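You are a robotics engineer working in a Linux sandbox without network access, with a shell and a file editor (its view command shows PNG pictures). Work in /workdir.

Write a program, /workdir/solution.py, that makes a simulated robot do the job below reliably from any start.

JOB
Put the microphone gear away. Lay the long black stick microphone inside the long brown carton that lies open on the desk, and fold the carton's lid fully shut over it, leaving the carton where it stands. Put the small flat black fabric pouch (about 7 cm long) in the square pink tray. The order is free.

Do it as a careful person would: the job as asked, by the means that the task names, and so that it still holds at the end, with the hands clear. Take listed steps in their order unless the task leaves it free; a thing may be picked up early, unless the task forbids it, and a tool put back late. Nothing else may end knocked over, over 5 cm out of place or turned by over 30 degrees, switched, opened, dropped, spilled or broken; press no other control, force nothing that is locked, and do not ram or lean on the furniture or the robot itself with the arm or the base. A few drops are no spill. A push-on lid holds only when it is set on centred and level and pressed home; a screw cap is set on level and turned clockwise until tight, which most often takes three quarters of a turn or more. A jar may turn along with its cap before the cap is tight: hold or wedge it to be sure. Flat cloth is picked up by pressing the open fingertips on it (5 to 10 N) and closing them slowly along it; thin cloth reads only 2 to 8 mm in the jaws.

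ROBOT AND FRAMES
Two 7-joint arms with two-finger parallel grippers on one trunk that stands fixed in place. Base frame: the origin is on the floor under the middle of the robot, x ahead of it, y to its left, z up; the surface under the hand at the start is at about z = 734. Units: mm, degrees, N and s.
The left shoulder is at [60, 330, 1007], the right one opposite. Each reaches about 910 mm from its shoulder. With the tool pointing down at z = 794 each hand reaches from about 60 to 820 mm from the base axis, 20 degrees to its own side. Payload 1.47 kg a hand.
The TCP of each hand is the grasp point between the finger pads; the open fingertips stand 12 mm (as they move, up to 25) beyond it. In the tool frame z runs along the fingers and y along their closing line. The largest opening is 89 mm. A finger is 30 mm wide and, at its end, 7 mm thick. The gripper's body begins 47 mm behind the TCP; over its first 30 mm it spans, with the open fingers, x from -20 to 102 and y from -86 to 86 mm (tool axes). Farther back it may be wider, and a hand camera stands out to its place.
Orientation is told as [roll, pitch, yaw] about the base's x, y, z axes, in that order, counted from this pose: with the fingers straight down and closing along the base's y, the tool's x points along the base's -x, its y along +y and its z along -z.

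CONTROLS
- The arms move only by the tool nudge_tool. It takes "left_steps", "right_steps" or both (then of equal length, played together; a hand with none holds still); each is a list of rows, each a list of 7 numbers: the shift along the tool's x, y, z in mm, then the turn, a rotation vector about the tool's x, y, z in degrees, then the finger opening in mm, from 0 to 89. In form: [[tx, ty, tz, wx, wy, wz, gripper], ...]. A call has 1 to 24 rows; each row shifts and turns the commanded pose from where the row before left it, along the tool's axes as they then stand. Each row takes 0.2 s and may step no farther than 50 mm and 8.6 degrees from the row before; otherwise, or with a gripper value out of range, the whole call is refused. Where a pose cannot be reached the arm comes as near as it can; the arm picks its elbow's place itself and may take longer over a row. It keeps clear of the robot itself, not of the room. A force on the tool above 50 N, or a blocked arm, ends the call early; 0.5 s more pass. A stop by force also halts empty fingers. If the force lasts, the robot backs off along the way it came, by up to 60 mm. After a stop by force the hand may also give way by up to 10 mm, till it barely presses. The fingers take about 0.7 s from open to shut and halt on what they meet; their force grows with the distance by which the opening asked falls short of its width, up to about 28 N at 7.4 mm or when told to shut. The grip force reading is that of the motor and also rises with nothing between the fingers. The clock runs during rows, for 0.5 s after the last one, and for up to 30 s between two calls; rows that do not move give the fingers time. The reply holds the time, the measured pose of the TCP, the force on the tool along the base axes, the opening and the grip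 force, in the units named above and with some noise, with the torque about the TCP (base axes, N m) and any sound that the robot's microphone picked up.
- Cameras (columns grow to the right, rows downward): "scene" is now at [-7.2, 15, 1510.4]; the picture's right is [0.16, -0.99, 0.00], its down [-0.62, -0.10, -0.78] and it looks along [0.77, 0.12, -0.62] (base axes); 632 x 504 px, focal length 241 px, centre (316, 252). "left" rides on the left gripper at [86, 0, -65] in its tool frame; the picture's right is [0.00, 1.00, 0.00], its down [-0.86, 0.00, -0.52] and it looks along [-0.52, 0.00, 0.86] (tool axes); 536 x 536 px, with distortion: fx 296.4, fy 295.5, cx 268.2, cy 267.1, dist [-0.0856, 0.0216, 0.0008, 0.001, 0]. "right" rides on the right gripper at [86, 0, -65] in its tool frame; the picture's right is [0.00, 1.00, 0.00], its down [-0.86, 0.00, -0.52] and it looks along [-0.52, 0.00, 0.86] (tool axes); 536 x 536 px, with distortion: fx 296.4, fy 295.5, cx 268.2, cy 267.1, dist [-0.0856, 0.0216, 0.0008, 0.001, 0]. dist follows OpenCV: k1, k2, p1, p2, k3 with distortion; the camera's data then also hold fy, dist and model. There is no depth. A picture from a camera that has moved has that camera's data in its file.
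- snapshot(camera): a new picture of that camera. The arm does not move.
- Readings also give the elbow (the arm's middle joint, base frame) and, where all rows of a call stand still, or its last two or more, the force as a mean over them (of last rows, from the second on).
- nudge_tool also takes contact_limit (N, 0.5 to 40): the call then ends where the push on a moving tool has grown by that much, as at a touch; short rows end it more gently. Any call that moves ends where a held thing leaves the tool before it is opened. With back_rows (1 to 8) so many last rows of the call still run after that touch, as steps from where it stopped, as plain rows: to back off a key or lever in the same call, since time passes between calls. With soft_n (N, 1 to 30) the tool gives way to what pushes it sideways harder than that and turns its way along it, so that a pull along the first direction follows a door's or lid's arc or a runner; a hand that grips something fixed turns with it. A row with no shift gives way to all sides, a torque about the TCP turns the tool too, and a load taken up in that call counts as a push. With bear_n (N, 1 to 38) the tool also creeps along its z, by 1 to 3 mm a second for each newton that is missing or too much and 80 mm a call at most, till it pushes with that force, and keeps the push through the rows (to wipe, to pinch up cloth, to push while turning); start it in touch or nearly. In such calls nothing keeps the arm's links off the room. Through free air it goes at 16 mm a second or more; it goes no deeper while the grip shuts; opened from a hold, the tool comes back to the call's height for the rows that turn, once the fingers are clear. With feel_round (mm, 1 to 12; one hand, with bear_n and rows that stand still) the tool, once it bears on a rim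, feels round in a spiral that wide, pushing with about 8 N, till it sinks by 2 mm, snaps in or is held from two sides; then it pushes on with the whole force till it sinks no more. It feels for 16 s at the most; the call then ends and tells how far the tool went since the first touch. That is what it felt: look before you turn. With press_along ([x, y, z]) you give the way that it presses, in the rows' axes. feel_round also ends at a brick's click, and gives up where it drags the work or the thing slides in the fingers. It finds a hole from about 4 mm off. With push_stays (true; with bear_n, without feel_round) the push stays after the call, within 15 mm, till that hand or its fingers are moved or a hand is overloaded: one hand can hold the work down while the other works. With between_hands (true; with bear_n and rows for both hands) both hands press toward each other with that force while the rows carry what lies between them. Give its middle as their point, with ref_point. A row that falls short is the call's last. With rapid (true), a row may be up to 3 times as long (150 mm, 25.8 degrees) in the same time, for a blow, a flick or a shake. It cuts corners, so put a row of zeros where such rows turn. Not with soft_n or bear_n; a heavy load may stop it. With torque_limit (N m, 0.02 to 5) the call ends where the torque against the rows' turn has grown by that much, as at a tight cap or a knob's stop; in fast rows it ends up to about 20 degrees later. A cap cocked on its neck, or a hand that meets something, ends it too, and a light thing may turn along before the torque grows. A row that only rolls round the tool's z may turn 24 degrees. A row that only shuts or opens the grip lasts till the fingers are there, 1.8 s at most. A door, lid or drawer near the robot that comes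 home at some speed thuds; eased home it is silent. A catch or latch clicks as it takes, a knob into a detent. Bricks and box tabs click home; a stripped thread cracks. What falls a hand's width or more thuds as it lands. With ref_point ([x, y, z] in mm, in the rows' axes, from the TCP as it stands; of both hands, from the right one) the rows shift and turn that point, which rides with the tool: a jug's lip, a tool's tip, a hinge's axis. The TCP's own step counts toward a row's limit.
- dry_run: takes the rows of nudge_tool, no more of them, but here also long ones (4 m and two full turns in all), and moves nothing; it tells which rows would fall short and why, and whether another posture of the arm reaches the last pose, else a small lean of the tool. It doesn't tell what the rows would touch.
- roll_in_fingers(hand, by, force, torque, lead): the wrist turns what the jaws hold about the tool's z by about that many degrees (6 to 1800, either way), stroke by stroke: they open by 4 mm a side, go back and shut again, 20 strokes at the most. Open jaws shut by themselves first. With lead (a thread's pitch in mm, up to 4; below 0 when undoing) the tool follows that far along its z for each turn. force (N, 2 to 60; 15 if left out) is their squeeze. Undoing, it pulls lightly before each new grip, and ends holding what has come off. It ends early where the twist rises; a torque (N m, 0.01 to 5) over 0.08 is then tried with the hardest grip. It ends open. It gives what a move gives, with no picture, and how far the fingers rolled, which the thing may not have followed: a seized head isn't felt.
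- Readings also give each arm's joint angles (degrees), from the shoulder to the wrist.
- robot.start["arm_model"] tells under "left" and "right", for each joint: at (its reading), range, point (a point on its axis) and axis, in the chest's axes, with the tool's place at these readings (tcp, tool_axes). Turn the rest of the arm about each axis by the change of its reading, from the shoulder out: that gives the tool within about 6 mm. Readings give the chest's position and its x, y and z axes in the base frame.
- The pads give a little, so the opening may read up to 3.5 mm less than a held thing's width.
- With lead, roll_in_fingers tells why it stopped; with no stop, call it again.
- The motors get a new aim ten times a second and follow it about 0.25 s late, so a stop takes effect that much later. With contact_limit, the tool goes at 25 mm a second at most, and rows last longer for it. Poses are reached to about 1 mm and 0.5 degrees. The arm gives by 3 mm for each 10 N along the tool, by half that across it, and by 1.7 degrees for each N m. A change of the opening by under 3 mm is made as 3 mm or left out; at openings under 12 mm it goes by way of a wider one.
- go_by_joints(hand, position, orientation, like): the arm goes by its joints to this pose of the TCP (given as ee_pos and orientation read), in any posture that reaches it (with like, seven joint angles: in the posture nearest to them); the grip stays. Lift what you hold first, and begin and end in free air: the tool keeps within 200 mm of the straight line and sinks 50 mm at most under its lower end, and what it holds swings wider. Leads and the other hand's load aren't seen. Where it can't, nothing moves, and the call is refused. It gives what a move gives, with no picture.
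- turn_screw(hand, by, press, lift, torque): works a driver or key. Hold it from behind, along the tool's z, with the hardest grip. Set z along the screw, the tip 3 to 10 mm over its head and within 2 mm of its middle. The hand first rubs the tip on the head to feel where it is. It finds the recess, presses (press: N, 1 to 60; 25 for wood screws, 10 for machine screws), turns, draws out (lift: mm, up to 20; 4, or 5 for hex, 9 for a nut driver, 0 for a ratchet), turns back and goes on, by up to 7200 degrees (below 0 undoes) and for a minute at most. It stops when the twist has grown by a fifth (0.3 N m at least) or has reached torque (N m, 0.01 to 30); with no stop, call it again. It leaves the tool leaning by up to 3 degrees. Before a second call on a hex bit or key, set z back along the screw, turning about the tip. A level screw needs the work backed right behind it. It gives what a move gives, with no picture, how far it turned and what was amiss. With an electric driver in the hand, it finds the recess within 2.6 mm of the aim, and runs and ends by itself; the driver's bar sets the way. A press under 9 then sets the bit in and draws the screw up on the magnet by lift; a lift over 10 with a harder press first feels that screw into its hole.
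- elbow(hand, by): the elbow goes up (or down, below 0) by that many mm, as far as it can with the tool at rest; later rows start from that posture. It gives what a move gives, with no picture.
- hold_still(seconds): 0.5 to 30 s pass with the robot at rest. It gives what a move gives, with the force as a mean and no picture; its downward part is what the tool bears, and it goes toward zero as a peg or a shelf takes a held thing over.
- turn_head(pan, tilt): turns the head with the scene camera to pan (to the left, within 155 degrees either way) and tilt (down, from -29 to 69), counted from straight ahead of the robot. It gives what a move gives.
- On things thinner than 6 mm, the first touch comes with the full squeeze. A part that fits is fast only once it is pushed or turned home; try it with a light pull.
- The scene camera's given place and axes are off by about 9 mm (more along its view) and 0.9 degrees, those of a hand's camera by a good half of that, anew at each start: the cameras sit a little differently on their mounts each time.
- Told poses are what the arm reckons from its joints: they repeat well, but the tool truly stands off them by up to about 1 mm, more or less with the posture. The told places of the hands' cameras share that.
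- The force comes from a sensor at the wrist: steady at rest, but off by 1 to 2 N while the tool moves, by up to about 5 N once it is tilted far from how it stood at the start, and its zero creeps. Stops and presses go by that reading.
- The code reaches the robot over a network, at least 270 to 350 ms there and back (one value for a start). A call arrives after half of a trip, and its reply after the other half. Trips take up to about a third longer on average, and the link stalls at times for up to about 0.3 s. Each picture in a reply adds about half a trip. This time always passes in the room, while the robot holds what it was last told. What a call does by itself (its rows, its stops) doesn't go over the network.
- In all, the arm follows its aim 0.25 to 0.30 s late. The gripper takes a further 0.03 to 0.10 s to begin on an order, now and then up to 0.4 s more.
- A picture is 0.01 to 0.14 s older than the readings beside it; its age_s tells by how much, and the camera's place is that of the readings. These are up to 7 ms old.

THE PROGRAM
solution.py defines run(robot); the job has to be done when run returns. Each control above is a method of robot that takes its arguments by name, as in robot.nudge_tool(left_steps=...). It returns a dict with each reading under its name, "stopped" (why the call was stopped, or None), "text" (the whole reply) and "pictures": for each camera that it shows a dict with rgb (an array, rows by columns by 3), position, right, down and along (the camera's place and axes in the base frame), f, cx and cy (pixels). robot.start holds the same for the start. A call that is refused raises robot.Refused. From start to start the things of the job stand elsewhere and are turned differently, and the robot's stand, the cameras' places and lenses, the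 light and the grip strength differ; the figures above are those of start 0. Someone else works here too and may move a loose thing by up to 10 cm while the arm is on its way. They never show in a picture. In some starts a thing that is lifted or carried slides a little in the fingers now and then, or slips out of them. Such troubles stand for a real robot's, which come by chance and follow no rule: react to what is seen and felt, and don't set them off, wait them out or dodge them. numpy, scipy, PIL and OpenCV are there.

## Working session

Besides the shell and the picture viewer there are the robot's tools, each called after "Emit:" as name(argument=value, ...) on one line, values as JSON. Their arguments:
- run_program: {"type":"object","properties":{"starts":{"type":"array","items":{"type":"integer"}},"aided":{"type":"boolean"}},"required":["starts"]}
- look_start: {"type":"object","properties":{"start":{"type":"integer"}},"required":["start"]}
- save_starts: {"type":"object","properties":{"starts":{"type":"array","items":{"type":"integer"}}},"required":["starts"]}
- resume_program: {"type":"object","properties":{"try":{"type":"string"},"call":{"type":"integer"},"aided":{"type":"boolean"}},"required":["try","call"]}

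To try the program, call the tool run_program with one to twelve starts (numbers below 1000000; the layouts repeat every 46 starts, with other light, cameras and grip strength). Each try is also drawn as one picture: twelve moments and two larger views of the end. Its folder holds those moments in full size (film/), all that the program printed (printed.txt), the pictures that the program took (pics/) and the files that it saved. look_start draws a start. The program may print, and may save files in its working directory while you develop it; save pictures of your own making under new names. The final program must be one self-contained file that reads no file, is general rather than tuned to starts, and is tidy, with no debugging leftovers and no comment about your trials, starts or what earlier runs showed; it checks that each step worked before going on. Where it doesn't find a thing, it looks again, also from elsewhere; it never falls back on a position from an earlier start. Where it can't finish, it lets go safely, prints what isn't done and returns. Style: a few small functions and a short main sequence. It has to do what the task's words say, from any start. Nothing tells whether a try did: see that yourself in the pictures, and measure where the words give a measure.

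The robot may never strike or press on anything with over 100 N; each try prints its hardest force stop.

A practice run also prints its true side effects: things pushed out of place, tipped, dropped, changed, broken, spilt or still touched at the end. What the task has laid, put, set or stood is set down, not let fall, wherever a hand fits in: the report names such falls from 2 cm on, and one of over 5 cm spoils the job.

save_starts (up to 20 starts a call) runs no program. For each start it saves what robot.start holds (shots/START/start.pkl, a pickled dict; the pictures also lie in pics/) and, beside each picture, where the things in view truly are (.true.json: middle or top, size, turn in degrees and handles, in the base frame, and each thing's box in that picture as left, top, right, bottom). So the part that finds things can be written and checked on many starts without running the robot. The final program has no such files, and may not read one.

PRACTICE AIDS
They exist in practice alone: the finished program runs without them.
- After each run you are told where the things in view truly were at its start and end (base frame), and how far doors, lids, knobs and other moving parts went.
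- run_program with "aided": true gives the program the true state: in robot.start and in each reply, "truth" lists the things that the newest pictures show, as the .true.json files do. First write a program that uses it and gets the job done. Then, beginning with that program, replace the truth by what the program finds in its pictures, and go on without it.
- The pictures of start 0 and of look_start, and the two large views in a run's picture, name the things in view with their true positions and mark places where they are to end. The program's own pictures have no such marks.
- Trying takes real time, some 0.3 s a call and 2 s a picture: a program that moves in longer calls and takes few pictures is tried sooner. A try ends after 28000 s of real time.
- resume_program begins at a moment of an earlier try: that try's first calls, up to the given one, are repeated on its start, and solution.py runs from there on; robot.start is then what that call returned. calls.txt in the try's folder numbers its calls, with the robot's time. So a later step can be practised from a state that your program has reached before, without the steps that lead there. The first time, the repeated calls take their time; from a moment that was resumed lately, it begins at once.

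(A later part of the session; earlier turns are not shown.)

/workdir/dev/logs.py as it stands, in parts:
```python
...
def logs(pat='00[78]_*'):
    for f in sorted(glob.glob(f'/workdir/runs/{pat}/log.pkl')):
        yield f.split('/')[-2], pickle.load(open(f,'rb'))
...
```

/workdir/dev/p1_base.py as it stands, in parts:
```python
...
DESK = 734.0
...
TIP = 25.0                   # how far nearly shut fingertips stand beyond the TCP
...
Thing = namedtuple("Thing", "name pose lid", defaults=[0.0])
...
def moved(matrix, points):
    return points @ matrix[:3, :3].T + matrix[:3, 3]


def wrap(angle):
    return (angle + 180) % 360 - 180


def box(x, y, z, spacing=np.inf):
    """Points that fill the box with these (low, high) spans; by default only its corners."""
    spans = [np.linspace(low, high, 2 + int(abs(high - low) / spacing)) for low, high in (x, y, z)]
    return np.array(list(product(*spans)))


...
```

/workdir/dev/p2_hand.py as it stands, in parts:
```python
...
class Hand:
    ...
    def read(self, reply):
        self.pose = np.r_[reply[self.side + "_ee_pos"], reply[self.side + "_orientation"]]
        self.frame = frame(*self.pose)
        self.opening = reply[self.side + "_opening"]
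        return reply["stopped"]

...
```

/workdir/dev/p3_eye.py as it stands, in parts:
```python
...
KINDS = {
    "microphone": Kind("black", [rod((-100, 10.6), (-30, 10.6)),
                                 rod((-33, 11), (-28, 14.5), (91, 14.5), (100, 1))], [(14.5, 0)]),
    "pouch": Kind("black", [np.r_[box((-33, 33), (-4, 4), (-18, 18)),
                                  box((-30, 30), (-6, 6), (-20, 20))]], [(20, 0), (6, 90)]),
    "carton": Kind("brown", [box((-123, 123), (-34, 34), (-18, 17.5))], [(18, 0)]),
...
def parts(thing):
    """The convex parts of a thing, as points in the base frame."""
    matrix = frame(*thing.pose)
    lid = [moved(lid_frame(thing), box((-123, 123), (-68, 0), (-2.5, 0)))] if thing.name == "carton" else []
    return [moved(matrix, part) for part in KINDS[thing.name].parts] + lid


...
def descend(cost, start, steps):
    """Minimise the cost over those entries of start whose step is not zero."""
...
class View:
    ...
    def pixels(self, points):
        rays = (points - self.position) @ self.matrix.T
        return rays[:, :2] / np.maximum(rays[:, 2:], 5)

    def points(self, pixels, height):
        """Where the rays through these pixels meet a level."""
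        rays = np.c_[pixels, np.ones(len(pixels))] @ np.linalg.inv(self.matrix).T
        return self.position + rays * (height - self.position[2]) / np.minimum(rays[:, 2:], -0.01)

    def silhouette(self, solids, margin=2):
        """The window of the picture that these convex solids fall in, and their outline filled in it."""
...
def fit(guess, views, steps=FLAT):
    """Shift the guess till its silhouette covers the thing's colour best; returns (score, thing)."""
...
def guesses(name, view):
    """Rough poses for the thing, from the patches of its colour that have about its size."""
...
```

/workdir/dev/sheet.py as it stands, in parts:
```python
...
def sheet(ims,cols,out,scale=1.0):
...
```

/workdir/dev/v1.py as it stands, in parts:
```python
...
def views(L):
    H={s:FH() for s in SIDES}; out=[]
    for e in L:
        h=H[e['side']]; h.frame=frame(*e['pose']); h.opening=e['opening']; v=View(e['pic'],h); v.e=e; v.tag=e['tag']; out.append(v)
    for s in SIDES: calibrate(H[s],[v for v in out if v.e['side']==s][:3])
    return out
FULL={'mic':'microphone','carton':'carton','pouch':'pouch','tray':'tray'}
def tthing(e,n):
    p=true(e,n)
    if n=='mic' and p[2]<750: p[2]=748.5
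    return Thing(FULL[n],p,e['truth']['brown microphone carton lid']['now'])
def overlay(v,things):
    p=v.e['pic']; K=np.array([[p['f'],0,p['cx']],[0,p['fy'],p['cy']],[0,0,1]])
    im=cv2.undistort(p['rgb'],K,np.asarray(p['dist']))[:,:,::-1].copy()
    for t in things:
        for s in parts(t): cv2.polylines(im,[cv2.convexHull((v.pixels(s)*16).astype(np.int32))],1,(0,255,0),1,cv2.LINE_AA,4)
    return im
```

```bash
cd /workdir/dev; cat p3_eye.py; cat e4.py
```

```text
# ---------------------------------------------------------------- seeing

Kind = namedtuple("Kind", "colour parts rests")      # convex parts; (height, roll) of its middle at rest
KINDS = {
    "microphone": Kind("black", [rod((-100, 10.6), (-30, 10.6)),
                                 rod((-33, 11), (-28, 14.5), (91, 14.5), (100, 1))], [(14.5, 0)]),
    "pouch": Kind("black", [np.r_[box((-33, 33), (-4, 4), (-18, 18)),
                                  box((-30, 30), (-6, 6), (-20, 20))]], [(20, 0), (6, 90)]),
    "carton": Kind("brown", [box((-123, 123), (-34, 34), (-18, 17.5))], [(18, 0)]),
    "tray": Kind("pink", [box((-74, 74), (-64, 64), (-15, 15))], [(15, 0)]),
}
FINGERS = [part * [1, side, 1] for side in (1, -1) for part in
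           (box((-15, 13), (44.4, 52), (-12, 45)), box((-11, 11), (46, 57.4), (-2, 45)))]
FLAT = [6, 6, 0, 0, 0, 5]        # first steps of a fit for a thing that rests on a known level
LOOSE = [5, 5, 4, 0, 4, 4]       # and for one that may be raised or tipped


def lid_frame(carton):
    return frame(*carton.pose) @ frame(0, *HINGE, roll=-carton.lid)


def parts(thing):
    """The convex parts of a thing, as points in the base frame."""
    matrix = frame(*thing.pose)
    lid = [moved(lid_frame(thing), box((-123, 123), (-68, 0), (-2.5, 0)))] if thing.name == "carton" else []
    return [moved(matrix, part) for part in KINDS[thing.name].parts] + lid


def ramp(values, zero, one):
    return np.clip((values - zero) / (one - zero), 0, 1)


def descend(cost, start, steps):
    """Minimise the cost over those entries of start whose step is not zero."""
    ways = np.diag(steps)[np.nonzero(steps)]
    for size in (1, 0.3):
        simplex = np.r_[np.zeros((1, len(ways))), size * np.eye(len(ways))]
        found = minimize(lambda x: cost(start + x @ ways), simplex[0], method="Nelder-Mead",
                         options={"initial_simplex": simplex, "xatol": 0.03, "fatol": 2, "maxfev": 250})
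        start = start + found.x @ ways
    return start


class View:
    """A hand camera's picture, undistorted and sorted into colours against the desk's grey."""

    def __init__(self, picture, hand):
        lens = np.array([[picture["f"], 0, picture["cx"]], [0, picture["fy"], picture["cy"]], [0, 0, 1]])
        rgb = cv2.undistort(picture["rgb"], lens, np.asarray(picture["dist"]))
        rgb = cv2.GaussianBlur(rgb.astype(np.float32), (0, 0), 0.8) + 1
        grey = (rgb.min(2) > 0.8 * rgb.max(2)) & (rgb.max(2) > 90)
        rgb /= np.median(rgb[grey], axis=0) if grey.any() else 200
        self.light = rgb.max(2)
        red, yellow = rgb[..., 0] - rgb[..., 1], rgb[..., 1] - rgb[..., 2]
        self.colours = {
            "black": ramp(self.light, 0.46, 0.3) * ramp(red + yellow, 0.22, 0.14),
            "brown": ramp(yellow, 0.07, 0.13) * ramp(yellow - 0.62 * red, -0.015, 0.015),
            "pink": ramp(red / self.light, 0.06, 0.12) * ramp(red / self.light, 0.5, 0.4)
            * ramp(0.3 * red - yellow, -0.02, 0.02),
            "grey": ramp(np.ptp(rgb, axis=2), 0.14, 0.1) * ramp(self.light, 0.45, 0.55),
        }
        self.matrix = lens @ np.array([picture["right"], picture["down"], picture["along"]])
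        self.told, self.hand, self.frame = picture["position"], hand, hand.frame
        self.opening = hand.opening

    @property
    def position(self):
        return self.told + self.frame[:3, :3] @ self.hand.camera_shift

    def pixels(self, points):
        rays = (points - self.position) @ self.matrix.T
        return rays[:, :2] / np.maximum(rays[:, 2:], 5)

    def points(self, pixels, height):
        """Where the rays through these pixels meet a level."""
        rays = np.c_[pixels, np.ones(len(pixels))] @ np.linalg.inv(self.matrix).T
        return self.position + rays * (height - self.position[2]) / np.minimum(rays[:, 2:], -0.01)

    def silhouette(self, solids, margin=2):
        """The window of the picture that these convex solids fall in, and their outline filled in it."""
        outlines = [self.pixels(solid) for solid in solids]
        corners, size = np.concatenate(outlines), self.light.shape[::-1]
        low = np.clip(corners.min(0) - margin, 0, np.subtract(size, 1)).astype(int)
        high = np.clip(corners.max(0) + margin, low + 1, size).astype(int)
        filled = np.zeros((high - low)[::-1], np.uint8)
        for outline in outlines:
            hull = cv2.convexHull(((outline - low) * 16).round().astype(np.int32))
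            cv2.fillConvexPoly(filled, hull, 255, cv2.LINE_AA, 4)
        return np.s_[low[1]:high[1], low[0]:high[0]], filled * np.float32(1 / 255)

    def evidence(self, colour):
        """For each pixel, from 1 (has the colour) to -1 (has not); 0 where the hand hides the scene."""
        half = self.opening / 2
        fingers = [moved(self.frame, np.r_[box((-18, 18), (half - 2, half + 16), (-TIP - 2, 10)),
                                           box((-18, 18), (half - 4, half + 70), (30, 40))] * [1, side, 1])
                   for side in (1, -1)]
        seen = np.ones_like(self.light)
        window, filled = self.silhouette(fingers)
        seen[window] -= filled
        seen[440:] = 0
        if colour != "black":
            seen *= 1 - cv2.dilate(self.colours["black"], np.ones((5, 5)))
        return seen * (2 * self.colours[colour] - 1)


def calibrate(hand, views):
    """Find how the camera sits on its mount from the open fingers, which are dark in all these views."""
    dark = ramp(np.max([view.light for view in views], axis=0), 0.8, 0.6) * 2 - 1
    dark[430:] = 0
    fingers = [moved(views[-1].frame, part) for part in FINGERS]

    def cost(shift):
        hand.camera_shift = shift
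        window, filled = views[-1].silhouette(fingers)
        return -np.vdot(dark[window], filled)

    hand.camera_shift = min((descend(cost, np.array([-0.5 * along, 0, 0.85 * along]), [3, 3, 3])
                             for along in (-10, 0, 10)), key=cost)


def fit(guess, views, steps=FLAT):
    """Shift the guess till its silhouette covers the thing's colour best; returns (score, thing)."""
    evidence = [view.evidence(KINDS[guess.name].colour) for view in views]
    start = np.r_[guess.pose, guess.lid]

    def cost(values):
        solids = parts(Thing(guess.name, values[:6], values[6]))
        outlines = [view.silhouette(solids) for view in views]
        return -sum(np.vdot(seen[window], filled) for seen, (window, filled) in zip(evidence, outlines))

    values = descend(cost, start, steps + [8 * (guess.name == "carton")])
    thing = Thing(guess.name, values[:6], values[6])
    scores = sorted(agreement(thing, view, seen) for view, seen in zip(views, evidence))
    return np.mean(scores[-2:]), thing


def agreement(thing, view, evidence):
    """Overlap over union of the silhouette and the colour in and round it; less if little of it is seen."""
    solids = parts(thing)
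    rim = int(3000 / np.linalg.norm(thing.pose[:3] - view.position))
    window, filled = view.silhouette(solids, rim)
    near = cv2.dilate(filled, np.ones((2 * rim + 1, 2 * rim + 1)))
    coloured, other = np.maximum(evidence[window], 0), np.maximum(-evidence[window], 0)
    whole = cv2.contourArea(cv2.convexHull(view.pixels(np.concatenate(solids)).astype(np.float32)))
    return np.vdot(coloured, filled) / max(np.vdot(coloured, near) + np.vdot(other, filled), 0.3 * whole, 1)


def guesses(name, view):
    """Rough poses for the thing, from the patches of its colour that have about its size."""
    kind = KINDS[name]
    length = np.ptp(np.concatenate(kind.parts)[:, 0])
    patches = cv2.morphologyEx(np.uint8(view.evidence(kind.colour) > 0.2), cv2.MORPH_OPEN, np.ones((4, 4)))
    for outline in cv2.findContours(patches, cv2.RETR_EXTERNAL, cv2.CHAIN_APPROX_SIMPLE)[0]:
        corners = view.points(outline[:, 0], DESK + kind.rests[0][0])[:, :2]
        (x, y), sides, angle = cv2.minAreaRect(corners.astype(np.float32))
        if 0.45 < max(sides) / length < 1.7 and 200 < x < 950 and abs(y) < 650:
            yaw = angle + 90 * (sides[1] > sides[0])
            for (height, roll), turn in product(kind.rests, (0, 90 if name == "tray" else 180)):
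                yield Thing(name, np.array([x, y, DESK + height, roll, 0, yaw + turn]), 120)


import pickle, os
LOG = []
def truths(reply):
    return {t["name"]: t for t in reply["truth"] if "centre" in t}
TR = {}
class View:
    def __init__(self, picture, hand): pass
def look(hand, tag):
    r = hand.robot.snapshot(camera=hand.side); p = r["pictures"][hand.side]; p["rgb"]
    TR.update(truths(r))
    LOG.append(dict(tag=tag, side=hand.side, pose=hand.pose, opening=hand.opening, pic={k: p[k] for k in p.keys()}, truth=dict(TR)))
    pickle.dump(LOG, open("log.pkl", "wb"))
def true(name):
    t = TR[{"mic": "shotgun microphone", "carton": "brown microphone carton", "pouch": "black microphone pouch", "tray": "pink tray"}[name]]
    return np.r_[t["centre"], 0, 0, t["yaw"] + (90 if name in ("pouch", "tray") else 0)]
def survey(hands, tag):
    for h in hands:
        h.swing(350, 220 * SIDES[h.side], 1070, 0, 31, 180); h.grip(89); look(h, tag)
        h.go(frame(600, 170 * SIDES[h.side], 1030, 0, 31, 180)); look(h, tag)
        h.park()
def show(name):
    t = TR[{"mic": "shotgun microphone", "carton": "brown microphone carton", "pouch": "black microphone pouch"}[name]]
    return t["centre"], t["yaw"], t["tilt"]
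def run(robot):
    hands = [Hand(robot, s) for s in SIDES]
    TR.update(truths(robot.start))
    for h in hands:
        p = robot.start["pictures"][h.side]; p["rgb"]
        LOG.append(dict(tag="start", side=h.side, pose=h.pose, opening=h.opening, pic={k: p[k] for k in p.keys()}, truth=dict(TR)))
    for h in hands[::-1]: h.park()
    survey(hands, "survey")
    out = []
    try:
        job(hands, out)
    except Trouble as e:
        out.append("TROUBLE %s" % e)
        for h in hands:
            look(h, "trouble"); h.rise(); h.park()
        survey(hands, "after"); out.append(str((show("mic"), show("pouch"), show("carton"))))
    open("out.txt", "w").write("\n".join(out))
def job(hands, out):
    def goals(c): return [frame(*c) @ frame(0, 2.5, 0, 9) @ frame(yaw=f) for f in (0, 180)]
    G = [frame(s, 0, 16, yaw=f) for s, f in ((8, 180), (-8, 0))]
    cost, h, g, k = min(((h.strain(frame(*true("mic")) @ g) + h.strain(goals(true("carton"))[k] @ g), h, g, k) for h in hands for g in G for k in (0, 1)), key=lambda a: a[0])
    if cost < 99:
        h.jaws = 42.
        for _ in range(3):
            m = true("mic"); T = frame(*m) @ g
            h.go(raised(T, TRAVEL)); look(h, "mic")
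            if np.abs(true("mic") - m).max() < 2: break
            out.append("mic moved %s" % (true("mic") - m))
        h.go(raised(T, DESK + 100)); look(h, "miclow"); out.append("mic %s" % (show("mic"),))
        left = h.feel(T); h.grip(0); out.append("pick left %.1f op %.1f" % (left, h.opening))
        h.go(raised(T, TRAVEL), step=15); look(h, "held"); out.append("lifted %s %s %s" % (h.opening, h.pose, show("mic")))
        for _ in range(3):
            c = true("carton"); T = goals(c)[k] @ g
            h.go(raised(T, TRAVEL) @ frame(-40)); look(h, "carton")
            if np.abs(true("carton") - c).max() < 2: break
            out.append("carton moved %s" % (true("carton") - c))
        h.go(raised(T, DESK + 100)); look(h, "cartonlow"); out.append("over %s %s %s %s" % (h.opening, h.pose, show("mic"), show("carton")))
        left = h.feel(T @ frame(z=-3)); look(h, "down"); out.append("down left %.1f %s %s %s" % (left, h.pose, show("mic"), show("carton")))
        h.grip(h.opening + 4); h.rise(); look(h, "laid"); out.append("laid %s %s lid %s" % (show("mic"), show("carton"), TR["brown microphone carton lid"]["now"]))
        h.park()
        C = frame(*true("carton"))
        def path(f, s):
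            return [C @ frame(s, HINGE[0] - 52 * np.cos(t) + 15 * np.sin(t), HINGE[1] + 52 * np.sin(t) + TIP, yaw=f) for t in np.radians(np.arange(140, 5, -10))]
        cost, h, f, s = min(((max(h.strain(p) for p in path(f, s)) + abs(s) / 30, h, f, s) for h in hands for f in (90, -90) for s in (0, -30, 30, -60, 60)), key=lambda a: a[0])
        out.append("lid cost %.1f" % cost)
        P = path(f, s); h.jaws = 0.
        p0 = frame(*(C[:3, 1] * 15)) @ P[0]
        h.go(raised(p0, TRAVEL)); look(h, "lid"); out.append("behind %.1f" % h.feel(p0))
        h.go(*P, step=4)
        left = h.feel(P[-1] @ frame(z=-14)); out.append("press %s %s" % (h.pose, left))
        h.rise(); look(h, "shut"); h.park()
    else:
        out.append("mic needs relay")
    h = hands[1]
    G = [frame(0, 0, 6, 0, 0, f) @ frame(pitch=12) @ frame(z=12) for f in (0, 180)]
    cost, g = min(((h.strain(frame(*true("pouch")) @ g), g) for g in G), key=lambda a: a[0])
    if cost < 99:
        h.jaws = 32.
        for _ in range(3):
            m = true("pouch"); T = frame(*m) @ g
            h.go(raised(T, TRAVEL)); look(h, "pouch")
            if np.abs(true("pouch") - m).max() < 2: break
            out.append("pouch moved %s" % (true("pouch") - m))
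        h.go(raised(T, DESK + 100)); look(h, "pouchlow"); out.append("pouch %s" % (show("pouch"),))
        left = h.feel(T); h.grip(0); out.append("pick left %.1f op %.1f" % (left, h.opening))
        h.go(raised(T, TRAVEL), step=15); look(h, "heldpouch"); out.append("lifted %s %s %s" % (h.opening, h.pose, show("pouch")))
        for _ in range(3):
            c = true("tray"); T = frame(c[0] - 20, c[1], DESK + 23, yaw=180) @ G[0]
            h.go(raised(T, TRAVEL)); look(h, "tray")
            if np.abs(true("tray") - c).max() < 2: break
            out.append("tray moved %s" % (true("tray") - c))
        h.go(raised(T, DESK + 100))
        left = h.feel(T @ frame(z=-3)); out.append("down left %.1f strain %.1f" % (left, h.strain(T)))
        h.grip(h.opening + 12); h.rise(); look(h, "put"); out.append("put %s" % (show("pouch"),)); h.park()
    else:
        out.append("pouch needs relay")
```

```bash
cd /workdir/dev; cat v1.py t3.py logs.py truth.py
```

```text
import sys,time
src=''.join(open('/workdir/dev/'+f).read() for f in('p1_base.py','p2_hand.py','p3_eye.py')); exec(src)
from logs import *
from sheet import sheet
np.set_printoptions(suppress=True,precision=1,linewidth=200)
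class FH:
    def __init__(s): s.camera_shift=np.zeros(3)
def views(L):
    H={s:FH() for s in SIDES}; out=[]
    for e in L:
        h=H[e['side']]; h.frame=frame(*e['pose']); h.opening=e['opening']; v=View(e['pic'],h); v.e=e; v.tag=e['tag']; out.append(v)
    for s in SIDES: calibrate(H[s],[v for v in out if v.e['side']==s][:3])
    return out
FULL={'mic':'microphone','carton':'carton','pouch':'pouch','tray':'tray'}
def tthing(e,n):
    p=true(e,n)
    if n=='mic' and p[2]<750: p[2]=748.5
    return Thing(FULL[n],p,e['truth']['brown microphone carton lid']['now'])
def overlay(v,things):
    p=v.e['pic']; K=np.array([[p['f'],0,p['cx']],[0,p['fy'],p['cy']],[0,0,1]])
    im=cv2.undistort(p['rgb'],K,np.asarray(p['dist']))[:,:,::-1].copy()
    for t in things:
        for s in parts(t): cv2.polylines(im,[cv2.convexHull((v.pixels(s)*16).astype(np.int32))],1,(0,255,0),1,cv2.LINE_AA,4)
    return im
from v1 import *
import collections
R=collections.defaultdict(list); SH=[]
t0=time.time()
for n,L in logs():
    V=views(L); SH+= [V[0].hand.camera_shift,V[1].hand.camera_shift]
    for v in V:
        for tag,name in(('mic','mic'),('miclow','mic'),('carton','carton'),('cartonlow','carton'),('laid','carton'),('laid','mic'),('lid','carton'),('shut','carton'),('pouch','pouch'),('pouchlow','pouch'),('tray','tray'),('held','mic'),('cartonlow','mic')):
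            if v.tag!=tag: continue
            t=tthing(v.e,name); g=Thing(t.name,t.pose+[3,-3,0,0,0,2],t.lid+3)
            sc,f=fit(g,[v],LOOSE if name=='mic' and tag in('held','cartonlow') else FLAT)
            H=frame(yaw=v.e['pose'][5])[:3,:3]
            R[tag,name].append(np.r_[H.T@(f.pose-t.pose)[:3],(f.pose-t.pose)[4:],f.lid-t.lid if name=='carton' else 0,sc*100])
print(time.time()-t0,np.mean(SH,0),np.std(SH,0))
for k,r in R.items():
    r=np.array(r); print(k,len(r),'mean',r.mean(0),'sd',r.std(0)[:-1],'max',np.abs(r).max(0)[:-1],'minscore',r[:,-1].min().round())
import pickle,glob,numpy as np
NAMES={"mic": "shotgun microphone", "carton": "brown microphone carton", "pouch": "black microphone pouch", "tray": "pink tray"}
def logs(pat='00[78]_*'):
    for f in sorted(glob.glob(f'/workdir/runs/{pat}/log.pkl')):
        yield f.split('/')[-2], pickle.load(open(f,'rb'))
def true(e,name):
    t=e['truth'].get(NAMES[name])
    if t is None: return None
    return np.r_[t["centre"], 0, 0, t["yaw"] + (90 if name in ("pouch", "tray") else 0)]
import json,pickle,glob,os
def truth(s):
    d={}
    for c in ('scene','left','right'):
        for t in json.load(open(f'/workdir/shots/{s}/pics/000_{c}.true.json'))['things']:
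            n=t['name']+('_top' if 'top' in t else '')
            d.setdefault(n,t)
    return d
def start(s): return pickle.load(open(f'/workdir/shots/{s}/start.pkl','rb'))
```

```bash
cd /workdir/dev; cat sheet.py; cat > t4.py <<'E'
from v1 import *
def find(name, views):
    found=[]
    for view in views:
        for g in guesses(name, view):
            found.append(fit(g,[view]))
    return sorted(found,key=lambda a:-a[0])
for n,L in logs():
    V=[v for v in views(L) if v.tag=='survey']
    for name in FULL:
        t0=time.time()
        t=tthing(V[-1].e,name)
        F=find(FULL[name],V)
        out=[]
        for sc,f in F[:6]:
            out.append('%.2f:%.0f/%.0f'%(sc,np.linalg.norm(f.pose[:2]-t.pose[:2]),wrap(f.pose[5]-t.pose[5])))
        bad=[sc for sc,f in F if np.linalg.norm(f.pose[:2]-t.pose[:2])>30]
        print(n,name,len(F),'%.1fs'%(time.time()-t0),' '.join(out),'| bad %.2f'%max(bad+[0]))
E
python t4.py
```

```text
import sys,cv2,numpy as np
from truth import *
def sheet(ims,cols,out,scale=1.0):
    ims=[cv2.resize(i,None,fx=scale,fy=scale,interpolation=cv2.INTER_AREA if scale<1 else cv2.INTER_CUBIC) for i in ims]
    h=max(i.shape[0] for i in ims); w=max(i.shape[1] for i in ims)
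    rows=(len(ims)+cols-1)//cols
    S=np.zeros((rows*h,cols*w,3),np.uint8)
    for k,i in enumerate(ims):
        S[k//cols*h:k//cols*h+i.shape[0],k%cols*w:k%cols*w+i.shape[1]]=i
    cv2.imwrite(out,S)
007_start0 mic 26 0.4s 0.99:2/-1 0.90:6/-1 0.86:1/179 0.85:5/0 0.81:413/87 0.80:449/-94 | bad 0.81
007_start0 carton 6 0.2s 0.99:6/-0 0.98:122/-90 0.94:123/92 0.92:22/180 0.76:136/-99 0.70:137/81 | bad 0.98
007_start0 pouch 92 0.9s 0.87:6/-0 0.87:6/180 0.86:221/15 0.86:221/-165 0.82:204/44 0.82:204/-136 | bad 0.86
007_start0 tray 8 0.1s 0.99:8/-1 0.98:5/-180 0.93:19/89 0.91:369/5 0.88:376/98 0.83:12/-92 | bad 0.91
007_start2 mic 28 0.4s 0.95:3/0 0.87:2/0 0.84:4/179 0.78:380/-30 0.75:1/-179 0.74:375/149 | bad 0.78
007_start2 carton 4 0.1s 0.99:2/0 0.98:2/0 0.96:19/-180 0.90:35/-180 | bad 0.90
007_start2 pouch 72 0.6s 0.92:3/0 0.92:3/-180 0.84:4/3 0.84:4/-177 0.84:14/7 0.84:14/-173 | bad 0.83
007_start2 tray 16 0.2s 0.99:12/90 0.99:5/0 0.99:2/0 0.98:2/-180 0.98:2/0 0.97:2/-0 | bad 0.91
007_start4 mic 26 0.4s 0.90:5/-1 0.84:5/1 0.82:8/1 0.78:4/178 0.74:465/120 0.74:6/180 | bad 0.74
007_start4 carton 4 0.2s 1.00:6/-0 0.99:8/-0 0.99:46/180 0.90:77/179 | bad 0.99
007_start4 pouch 72 0.7s 0.92:6/1 0.92:6/-179 0.89:85/-175 0.89:85/5 0.86:303/-75 0.86:303/105 | bad 0.89
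007_start4 tray 10 0.1s 1.00:13/90 1.00:7/-0 0.99:5/-0 0.98:2/-180 0.98:3/-180 0.93:15/89 | bad 0.76
008_start14 mic 14 0.2s 0.93:7/1 0.89:4/0 0.82:10/180 0.80:350/-20 0.80:4/-179 0.77:359/159 | bad 0.80
008_start14 carton 8 0.3s 1.00:1/0 1.00:4/0 0.99:2/1 0.99:2/1 0.93:60/-180 0.92:45/-179 | bad 0.93
008_start14 pouch 88 0.9s 0.88:4/-179 0.88:4/1 0.84:2/-177 0.84:2/3 0.84:379/165 0.84:379/-15 | bad 0.84
008_start14 tray 8 0.1s 0.99:4/0 0.98:4/-180 0.96:4/180 0.95:11/90 0.86:367/6 0.85:374/99 | bad 0.86
008_start15 mic 28 0.4s 0.88:5/-0 0.88:5/-0 0.87:5/-1 0.80:5/180 0.79:359/-92 0.79:8/179 | bad 0.79
008_start15 carton 6 0.2s 1.00:6/-0 0.99:6/-0 0.95:42/180 0.94:42/180 0.68:6/-180 0.30:6/1 | bad 0.95
008_start15 pouch 84 0.8s 0.97:436/-12 0.97:436/168 0.95:87/-18 0.95:87/162 0.93:422/-18 0.93:422/162 | bad 0.97
008_start15 tray 16 0.2s 1.00:8/-1 0.98:4/-1 0.98:4/-180 0.98:6/0 0.96:15/89 0.92:16/88 | bad 0.53
008_start16 mic 40 0.6s 0.91:55/-176 0.88:5/-0 0.87:37/7 0.83:671/-174 0.82:659/2 0.78:6/-179 | bad 0.91
008_start16 carton 4 0.2s 0.99:8/-0 0.97:11/179 0.95:64/179 0.94:14/1 | bad 0.95
008_start16 pouch 64 0.7s 0.87:8/-1 0.87:8/179 0.85:7/-11 0.85:7/169 0.84:4/-3 0.84:4/177 | bad 0.81
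008_start16 tray 16 0.2s 1.00:11/-1 0.99:7/180 0.98:2/-180 0.98:3/1 0.96:20/90 0.94:19/-91 | bad 0.83
008_start22 mic 24 0.4s 0.89:4/1 0.82:2/0 0.81:5/179 0.80:231/-100 0.77:247/80 0.77:4/-180 | bad 0.80
008_start22 carton 8 0.4s 0.99:6/-1 0.98:5/-1 0.97:19/180 0.93:57/179 0.91:111/98 0.91:90/-84 | bad 0.93
008_start22 pouch 64 0.7s 0.87:6/-179 0.87:6/1 0.86:159/103 0.86:159/-77 0.86:165/102 0.86:165/-78 | bad 0.86
008_start22 tray 16 0.2s 0.99:3/-180 0.95:3/0 0.85:8/90 0.82:3/-99 0.73:805/180 0.72:815/-90 | bad 0.73
008_start23 mic 34 0.5s 0.87:3/-0 0.85:4/-0 0.79:356/-159 0.79:549/-22 0.76:11/179 0.75:2/-1 | bad 0.79
008_start23 carton 6 0.2s 0.99:1/0 0.93:23/13 0.93:43/-180 0.91:23/-167 0.89:2/-180 0.42:1/1 | bad 0.93
008_start23 pouch 108 1.2s 0.96:5/-177 0.96:5/3 0.88:6/2 0.88:6/-178 0.85:3/2 0.85:3/-178 | bad 0.78
008_start23 tray 20 0.3s 1.00:2/-0 0.99:0/-0 0.98:1/180 0.97:2/0 0.97:10/90 0.92:10/88 | bad 0.46
008_start3 mic 22 0.4s 0.95:61/179 0.84:3/-1 0.81:2/0 0.81:413/-144 0.81:414/36 0.80:377/-64 | bad 0.95
008_start3 carton 8 0.3s 1.00:1/-0 0.99:1/-0 0.98:54/180 0.98:14/-6 0.98:8/-0 0.94:59/-180 | bad 0.98
008_start3 pouch 56 0.6s 0.91:4/1 0.91:4/-179 0.90:4/-179 0.90:4/1 0.90:4/179 0.90:4/-1 | bad 0.85
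008_start3 tray 8 0.1s 0.99:3/180 0.95:4/-180 0.87:10/90 0.84:12/-90 0.53:1/-180 0.47:12/-90 | bad 0.28
008_start36 mic 30 0.5s 0.88:2/-2 0.88:5/-1 0.80:538/23 0.78:381/-112 0.77:12/179 0.76:8/179 | bad 0.80
008_start36 carton 4 0.2s 1.00:1/0 0.99:2/0 0.96:6/-180 0.96:55/180 | bad 0.96
008_start36 pouch 100 1.0s 0.90:9/-179 0.90:9/1 0.85:4/-177 0.85:4/3 0.77:578/147 0.77:578/-33 | bad 0.77
008_start36 tray 14 0.2s 1.00:5/180 0.98:13/-90 0.96:9/1 0.96:5/179 0.95:7/0 0.93:13/89 | bad 0.47
008_start7 mic 26 0.4s 0.83:9/2 0.82:414/-123 0.80:349/57 0.70:10/-177 0.63:479/157 0.60:289/-72 | bad 0.82
008_start7 carton 8 0.2s 1.00:1/1 1.00:57/-179 0.99:2/1 0.99:11/-179 0.99:7/1 0.98:11/1 | bad 1.00
008_start7 pouch 88 0.8s 0.91:5/178 0.91:5/-2 0.79:549/-107 0.79:549/73 0.79:533/-98 0.79:533/82 | bad 0.79
008_start7 tray 20 0.2s 0.99:5/0 0.99:2/0 0.98:8/90 0.97:7/-180 0.97:7/180 0.95:13/92 | bad 0.79
008_start8 mic 26 0.4s 0.93:7/1 0.91:1/0 0.86:3/-1 0.82:465/132 0.81:1/180 0.81:6/-179 | bad 0.82
008_start8 carton 8 0.2s 1.00:6/1 0.99:4/1 0.99:3/1 0.99:6/-180 0.98:2/1 0.93:39/-180 | bad 0.93
008_start8 pouch 88 0.9s 0.83:138/-143 0.83:138/37 0.82:139/-143 0.82:139/37 0.80:4/-176 0.80:4/4 | bad 0.83
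008_start8 tray 10 0.1s 1.00:3/-180 0.98:15/-90 0.98:3/0 0.91:4/-180 0.85:9/91 0.85:14/90 | bad 0.42
008_start9 mic 22 0.3s 0.88:4/1 0.83:3/1 0.78:453/-163 0.77:2/-179 0.77:243/108 0.75:543/-76 | bad 0.78
008_start9 carton 4 0.1s 0.99:4/1 0.98:4/1 0.95:61/-179 0.76:10/-179 | bad 0.95
008_start9 pouch 88 0.8s 0.92:4/-180 0.92:4/0 0.88:317/-32 0.88:317/148 0.87:2/-175 0.87:2/5 | bad 0.88
008_start9 tray 16 0.2s 0.99:4/0 0.98:7/-179 0.89:8/92 0.82:5/81 0.75:4/-180 0.68:15/-90 | bad 0.43
```

```bash
cd /workdir/dev; cat > s1.py <<'E'
from v1 import *
ims=[]
for n,L in logs('008_start[37]'):
    for v in views(L):
        if v.tag=='survey': ims.append(overlay(v,[]))
cv2.imwrite('a.png',np.vstack([np.hstack(ims[:4]),np.hstack(ims[4:8])]))
E
python s1.py
```

```text
(no output)
```

View /workdir/dev/a.png

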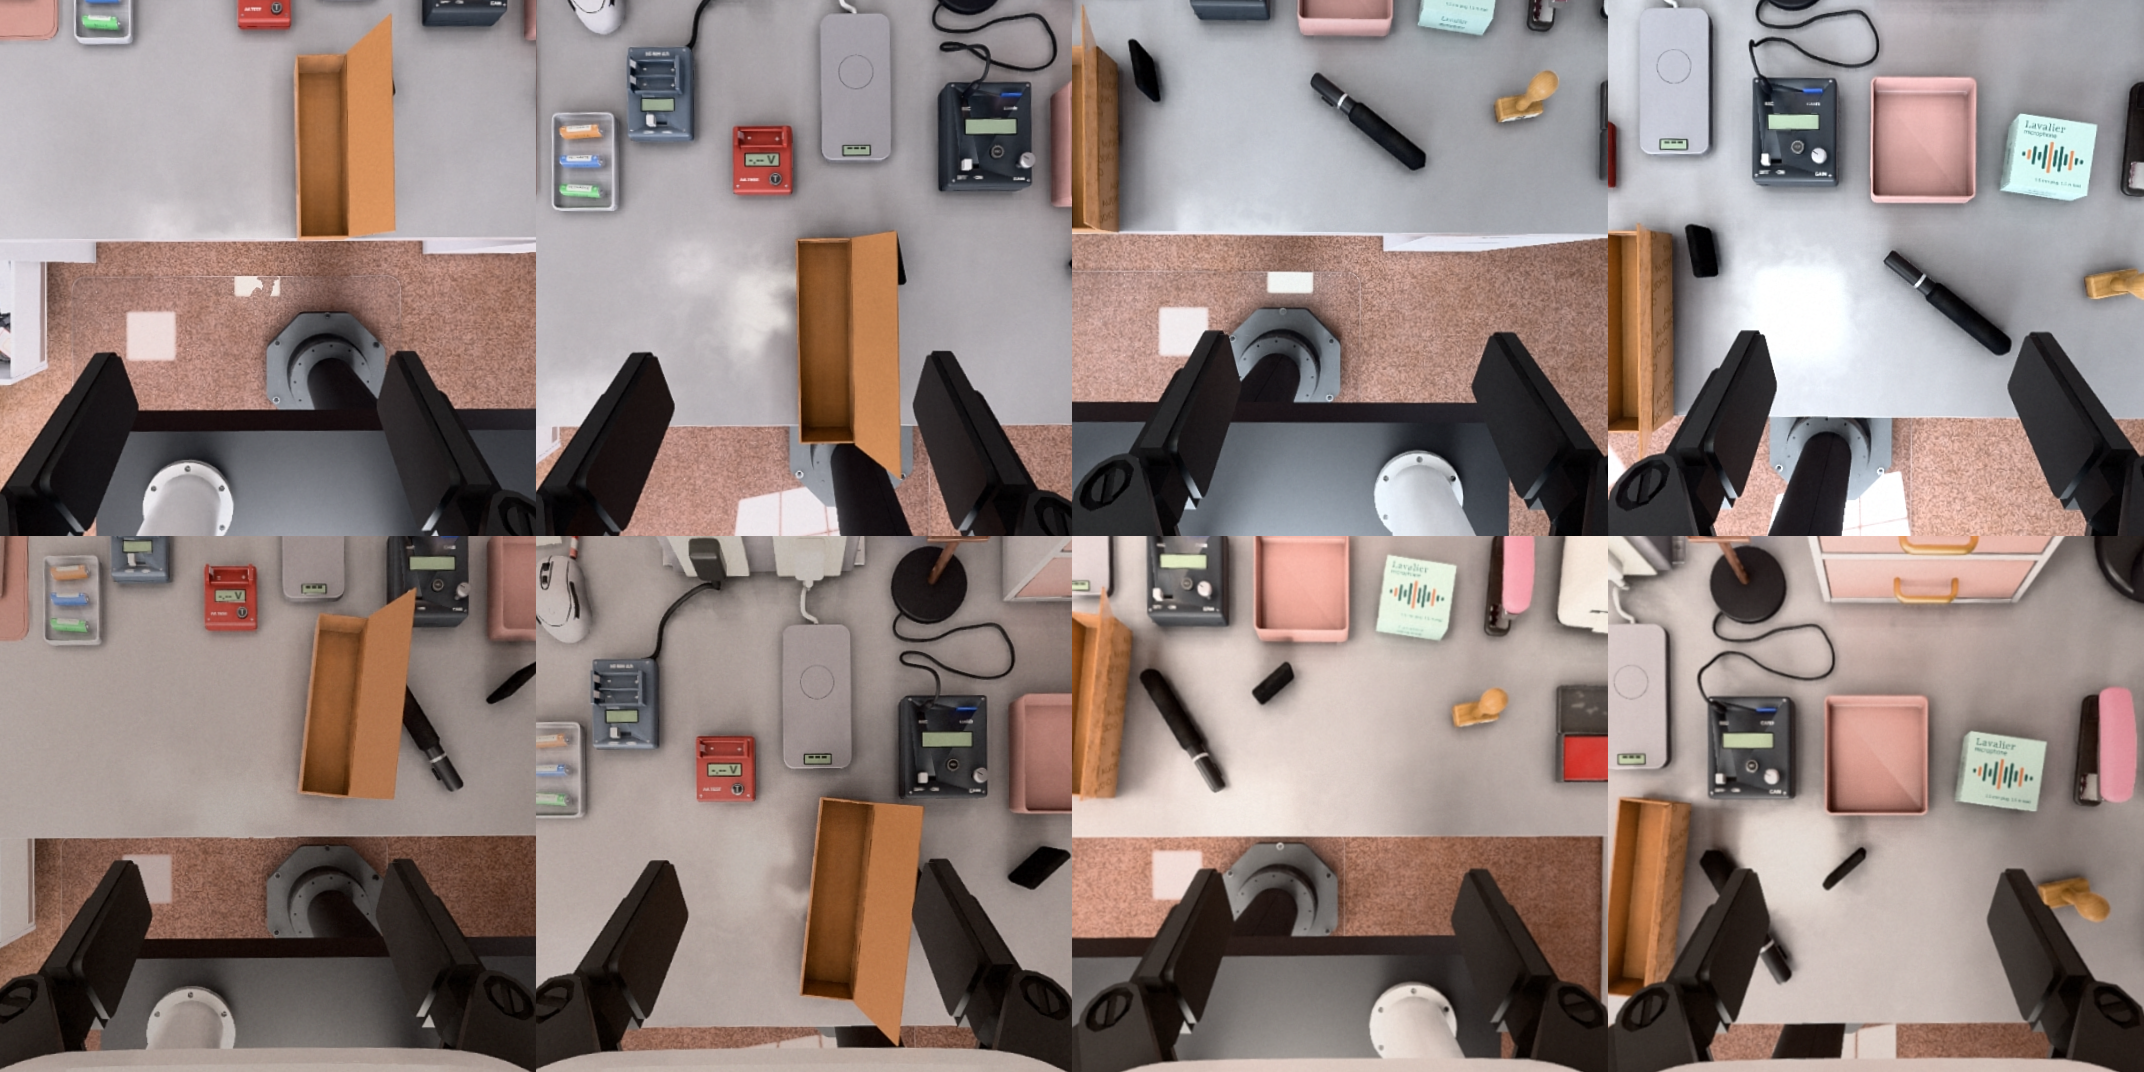

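```bash
cd /workdir/dev; python - <<'E'
s=open('p3_eye.py').read()
a=s.index('    def evidence(self, colour):')
b=s.index('def calibrate')
s=s[:a]+'''    def evidence(self, colour, covers=()):
        """For each pixel, from 1 (has the colour) to -1 (has not); 0 where the hand or a cover hides it."""
        half = self.opening / 2
        fingers = [moved(self.frame, np.r_[box((-18, 18), (half - 2, half + 16), (-TIP - 2, 10)),
                                           box((-18, 18), (half - 4, half + 70), (30, 40))] * [1, side, 1])
                   for side in (1, -1)]
        seen = np.ones_like(self.light)
        window, filled = self.silhouette([*fingers, *covers])
        seen[window] -= filled
        seen[440:] = 0
        if colour != "black":
            seen *= 1 - cv2.dilate(self.colours["black"], np.ones((5, 5)))
        return seen * (2 * self.colours[colour] - 1)


'''+s[b:s.index('def fit(')]+'''def fit(guess, sights):
    """Slide and turn the guess till its silhouette covers its colour best in these (view, evidence) pairs."""
    def thing(values):
        return Thing(guess.name, values[:6], np.clip(values[6], 0, 170))

    def cost(values):
        solids = parts(thing(values))
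        outlines = [(evidence, *view.silhouette(solids)) for view, evidence in sights]
        return -sum(np.vdot(evidence[window], filled) for evidence, window, filled in outlines)

    return thing(descend(cost, np.r_[guess.pose, guess.lid], [6, 6, 0, 0, 0, 5, 8 * (guess.name == "carton")]))


def agreement(thing, sights):
    """Overlap over union of the silhouettes and the colour in and round them; less if little is seen."""
    solids, overlap, union, whole = parts(thing), 0, 0, []
    for view, evidence in sights:
        rim = int(4000 / np.linalg.norm(thing.pose[:3] - view.position))
        window, filled = view.silhouette(solids, rim)
        near = cv2.dilate(filled, np.ones((2 * rim + 1, 2 * rim + 1)))
        coloured, other = np.maximum(evidence[window], 0), np.maximum(-evidence[window], 0)
        foreign = other * (1 - view.familiar[window])
        overlap += np.vdot(coloured, filled)
        union += np.vdot(coloured, near) + np.vdot(other, filled) + 0.5 * np.vdot(foreign, near - filled)
        whole.append(cv2.contourArea(cv2.convexHull(view.pixels(np.concatenate(solids)).astype(np.float32))))
    return overlap / max(union, 0.4 * min(whole), 1)


def guesses(name, view, evidence):
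    """Rough poses for the thing, from the patches of its colour that have about its size."""
    kind = KINDS[name]
    length = np.ptp(np.concatenate(kind.parts)[:, 0])
    patches = cv2.morphologyEx(np.uint8(evidence > 0.2), cv2.MORPH_OPEN, np.ones((4, 4)))
    for outline in cv2.findContours(patches, cv2.RETR_EXTERNAL, cv2.CHAIN_APPROX_SIMPLE)[0]:
        corners = view.points(outline[:, 0], DESK + kind.rests[0][0])[:, :2]
        (x, y), sides, angle = cv2.minAreaRect(corners.astype(np.float32))
        if 0.45 < max(sides) / length < 1.7 and 200 < x < 950 and abs(y) < 650:
            yaw = angle + 90 * (sides[1] > sides[0])
            for (height, roll), turn, lid in product(kind.rests, kind.turns, kind.lids):
                yield Thing(name, np.array([x, y, DESK + height, roll, 0, yaw + turn]), lid)
'''
s=s.replace('''"colour parts rests")      # convex parts; (height, roll) of its middle at rest''','''"colour parts rests turns lids", defaults=[(0, 180), (0,)])''')
s=s.replace('[(20, 0), (6, 90)])','[(20, 0), (6, 90)], (0,))').replace('[(18, 0)])','[(18, 0)], (0, 180), (120, 0))').replace('[(15, 0)])','[(15, 0)], (0, 90))')
s=s.replace('''        self.matrix = lens''','''        self.familiar = np.max([self.colours[colour] for colour in ("brown", "pink", "grey")], axis=0)
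        self.matrix = lens''')
a=s.index('FLAT = '); b=s.index('\n\ndef lid_frame')
s=s[:a]+s[b:]
open('p3_eye.py','w').write(s)
E
cat > t4.py <<'E'
from v1 import *
def findall(name, views, covers):
    sights=[(v,v.evidence(KINDS[name].colour,covers)) for v in views]
    rough=[fit(g,[s]) for s in sights for g in guesses(name,*s)]
    rough.sort(key=lambda t:-agreement(t,sights))
    F=[fit(t,sights) for t in rough[:12]]
    return sorted([(agreement(t,sights),t) for t in F],key=lambda a:-a[0])
for n,L in logs():
    V=[v for v in views(L) if v.tag=='survey']
    covers=[]; line=n[4:]
    for name in ('carton','mic','pouch','tray'):
        t0=time.time()
        t=tthing(V[-1].e,name)
        F=findall(FULL[name],V,covers)
        if name=='carton': covers=parts(F[0][1])[1:]
        sc,f=F[0]
        per={'carton':360,'mic':360}.get(name,180)
        def ang(f): return (f.pose[5]-t.pose[5]+per/2)%per-per/2
        bad=[sc for sc,f in F if np.linalg.norm(f.pose[:2]-t.pose[:2])>30]
        alt=[sc for sc,f in F if np.linalg.norm(f.pose[:2]-t.pose[:2])<30 and (abs(ang(f))>30 or f.pose[3])]
        line+=' | %s %.2f %2.0f/%3.0f bad %.2f alt %.2f'%(name[0],sc,np.linalg.norm(f.pose[:2]-t.pose[:2]),ang(f),max(bad+[0]),max(alt+[0]))
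        if name=='carton': line+=' lid %.0f'%f.lid
    print(line)
E
time python t4.py
```

```text
start0 | c 0.96  5/ -0 bad 0.51 alt 0.79 lid 119 | m 0.83  5/ -0 bad 0.69 alt 0.73 | p 0.76  6/  1 bad 0.64 alt 0.00 | t 0.96  6/ -0 bad 0.73 alt 0.82
start2 | c 0.96  1/  0 bad 0.00 alt 0.85 lid 118 | m 0.84  3/  0 bad 0.61 alt 0.74 | p 0.81  2/ -1 bad 0.73 alt 0.53 | t 0.97  1/  0 bad 0.64 alt 0.86
start4 | c 0.96  7/ -0 bad 0.81 alt 0.75 lid 118 | m 0.72  4/  2 bad 0.61 alt 0.68 | p 0.71 322/-85 bad 0.71 alt 0.57 | t 0.97  3/  0 bad 0.66 alt 0.84
start14 | c 0.98  2/  1 bad 0.83 alt 0.79 lid 120 | m 0.86  5/  0 bad 0.71 alt 0.79 | p 0.79  2/ -1 bad 0.71 alt 0.49 | t 0.96  4/ -0 bad 0.71 alt 0.84
start15 | c 0.94  7/  0 bad 0.89 alt 0.80 lid 117 | m 0.83  3/ -0 bad 0.73 alt 0.76 | p 0.78  4/ -0 bad 0.64 alt 0.59 | t 0.96  4/ -0 bad 0.67 alt 0.86
start16 | c 0.96  8/ -1 bad 0.00 alt 0.85 lid 117 | m 0.80  4/  0 bad 0.78 alt 0.69 | p 0.76 761/ 40 bad 0.76 alt 0.00 | t 0.95  2/  0 bad 0.49 alt 0.82
start22 | c 0.96  5/ -1 bad 0.74 alt 0.79 lid 117 | m 0.72  1/ -0 bad 0.68 alt 0.68 | p 0.76  5/  1 bad 0.63 alt 0.00 | t 0.96  2/ -0 bad 0.73 alt 0.82
start23 | c 0.94  1/  0 bad 0.00 alt 0.85 lid 119 | m 0.75 549/-22 bad 0.75 alt 0.67 | p 0.77  1/ -1 bad 0.71 alt 0.00 | t 0.97  1/ -0 bad 0.35 alt 0.85
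start3 | c 0.96  1/ -0 bad 0.82 alt 0.87 lid 119 | m 0.80  2/ -0 bad 0.76 alt 0.69 | p 0.77  3/ -2 bad 0.68 alt 0.57 | t 0.97  3/ -0 bad 0.21 alt 0.83
start36 | c 0.95  2/  0 bad 0.65 alt 0.84 lid 119 | m 0.82  2/ -1 bad 0.76 alt 0.73 | p 0.75  5/  1 bad 0.73 alt 0.00 | t 0.96  6/ -0 bad 0.36 alt 0.87
start7 | c 0.95  3/  1 bad 0.81 alt 0.86 lid 118 | m 0.72 349/ 57 bad 0.72 alt 0.64 | p 0.79  5/ -1 bad 0.76 alt 0.00 | t 0.97  6/  1 bad 0.58 alt 0.86
start8 | c 0.97  3/  0 bad 0.00 alt 0.89 lid 119 | m 0.78  4/  0 bad 0.71 alt 0.72 | p 0.73  2/ -2 bad 0.58 alt 0.00 | t 0.97  3/ -0 bad 0.38 alt 0.85
start9 | c 0.96  4/  1 bad 0.70 alt 0.82 lid 118 | m 0.77  1/  0 bad 0.69 alt 0.69 | p 0.76  2/ -3 bad 0.68 alt 0.00 | t 0.95  3/  0 bad 0.40 alt 0.82
real	1m5.496s
user	1m2.874s
sys	0m1.477s
```

```bash
cd /workdir/dev; cat > t5.py <<'E'
from v1 import *
def findall(name, views, covers):
    sights=[(v,v.evidence(KINDS[name].colour,covers)) for v in views]
    rough=[fit(g,[s]) for s in sights for g in guesses(name,*s)]
    rough.sort(key=lambda t:-agreement(t,sights))
    F=[fit(t,sights) for t in rough[:12]]
    return sorted([(agreement(t,sights),t) for t in F],key=lambda a:-a[0])
def crop(v,t,R=60):
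    c=v.pixels(t.pose[None,:3])[0]
    im=overlay(v,[t]); bl=np.dstack([v.colours['black'],v.familiar*0.6,0*v.light]); bl=(bl*255).astype(np.uint8)
    M=np.float32([[1.5,0,90-1.5*c[0]],[0,1.5,90-1.5*c[1]]])
    return np.vstack([cv2.warpAffine(im,M,(180,180)),cv2.warpAffine(bl,M,(180,180))])
ims=[]
for n,L in logs():
    if n[4:] not in('start4','start16','start23','start7','start3','start36'): continue
    V=[v for v in views(L) if v.tag=='survey']
    covers=parts(tthing(V[-1].e,'carton'))[1:]
    for name in ('mic','pouch'):
        t=tthing(V[-1].e,name)
        F=findall(FULL[name],V,covers)
        good=[a for a in F if np.linalg.norm(a[1].pose[:2]-t.pose[:2])<30][:1]
        bad=[a for a in F if np.linalg.norm(a[1].pose[:2]-t.pose[:2])>30][:2]
        for sc,f in (good or [(0,t)])+bad:
            v=min(V,key=lambda v:np.linalg.norm(v.pixels(f.pose[None,:3])[0]-[268,200]))
            im=crop(v,f); cv2.putText(im,'%s %s %.2f'%(n[9:],name,sc),(2,195),0,0.5,(255,255,255),1); cv2.putText(im,str(f.pose[:2].round()),(2,350),0,0.5,(255,255,255),1); ims.append(im)
sheet(ims,12,'a.png')
E
time python t5.py
```

```text
real	0m22.343s
user	0m21.004s
sys	0m0.805s
```

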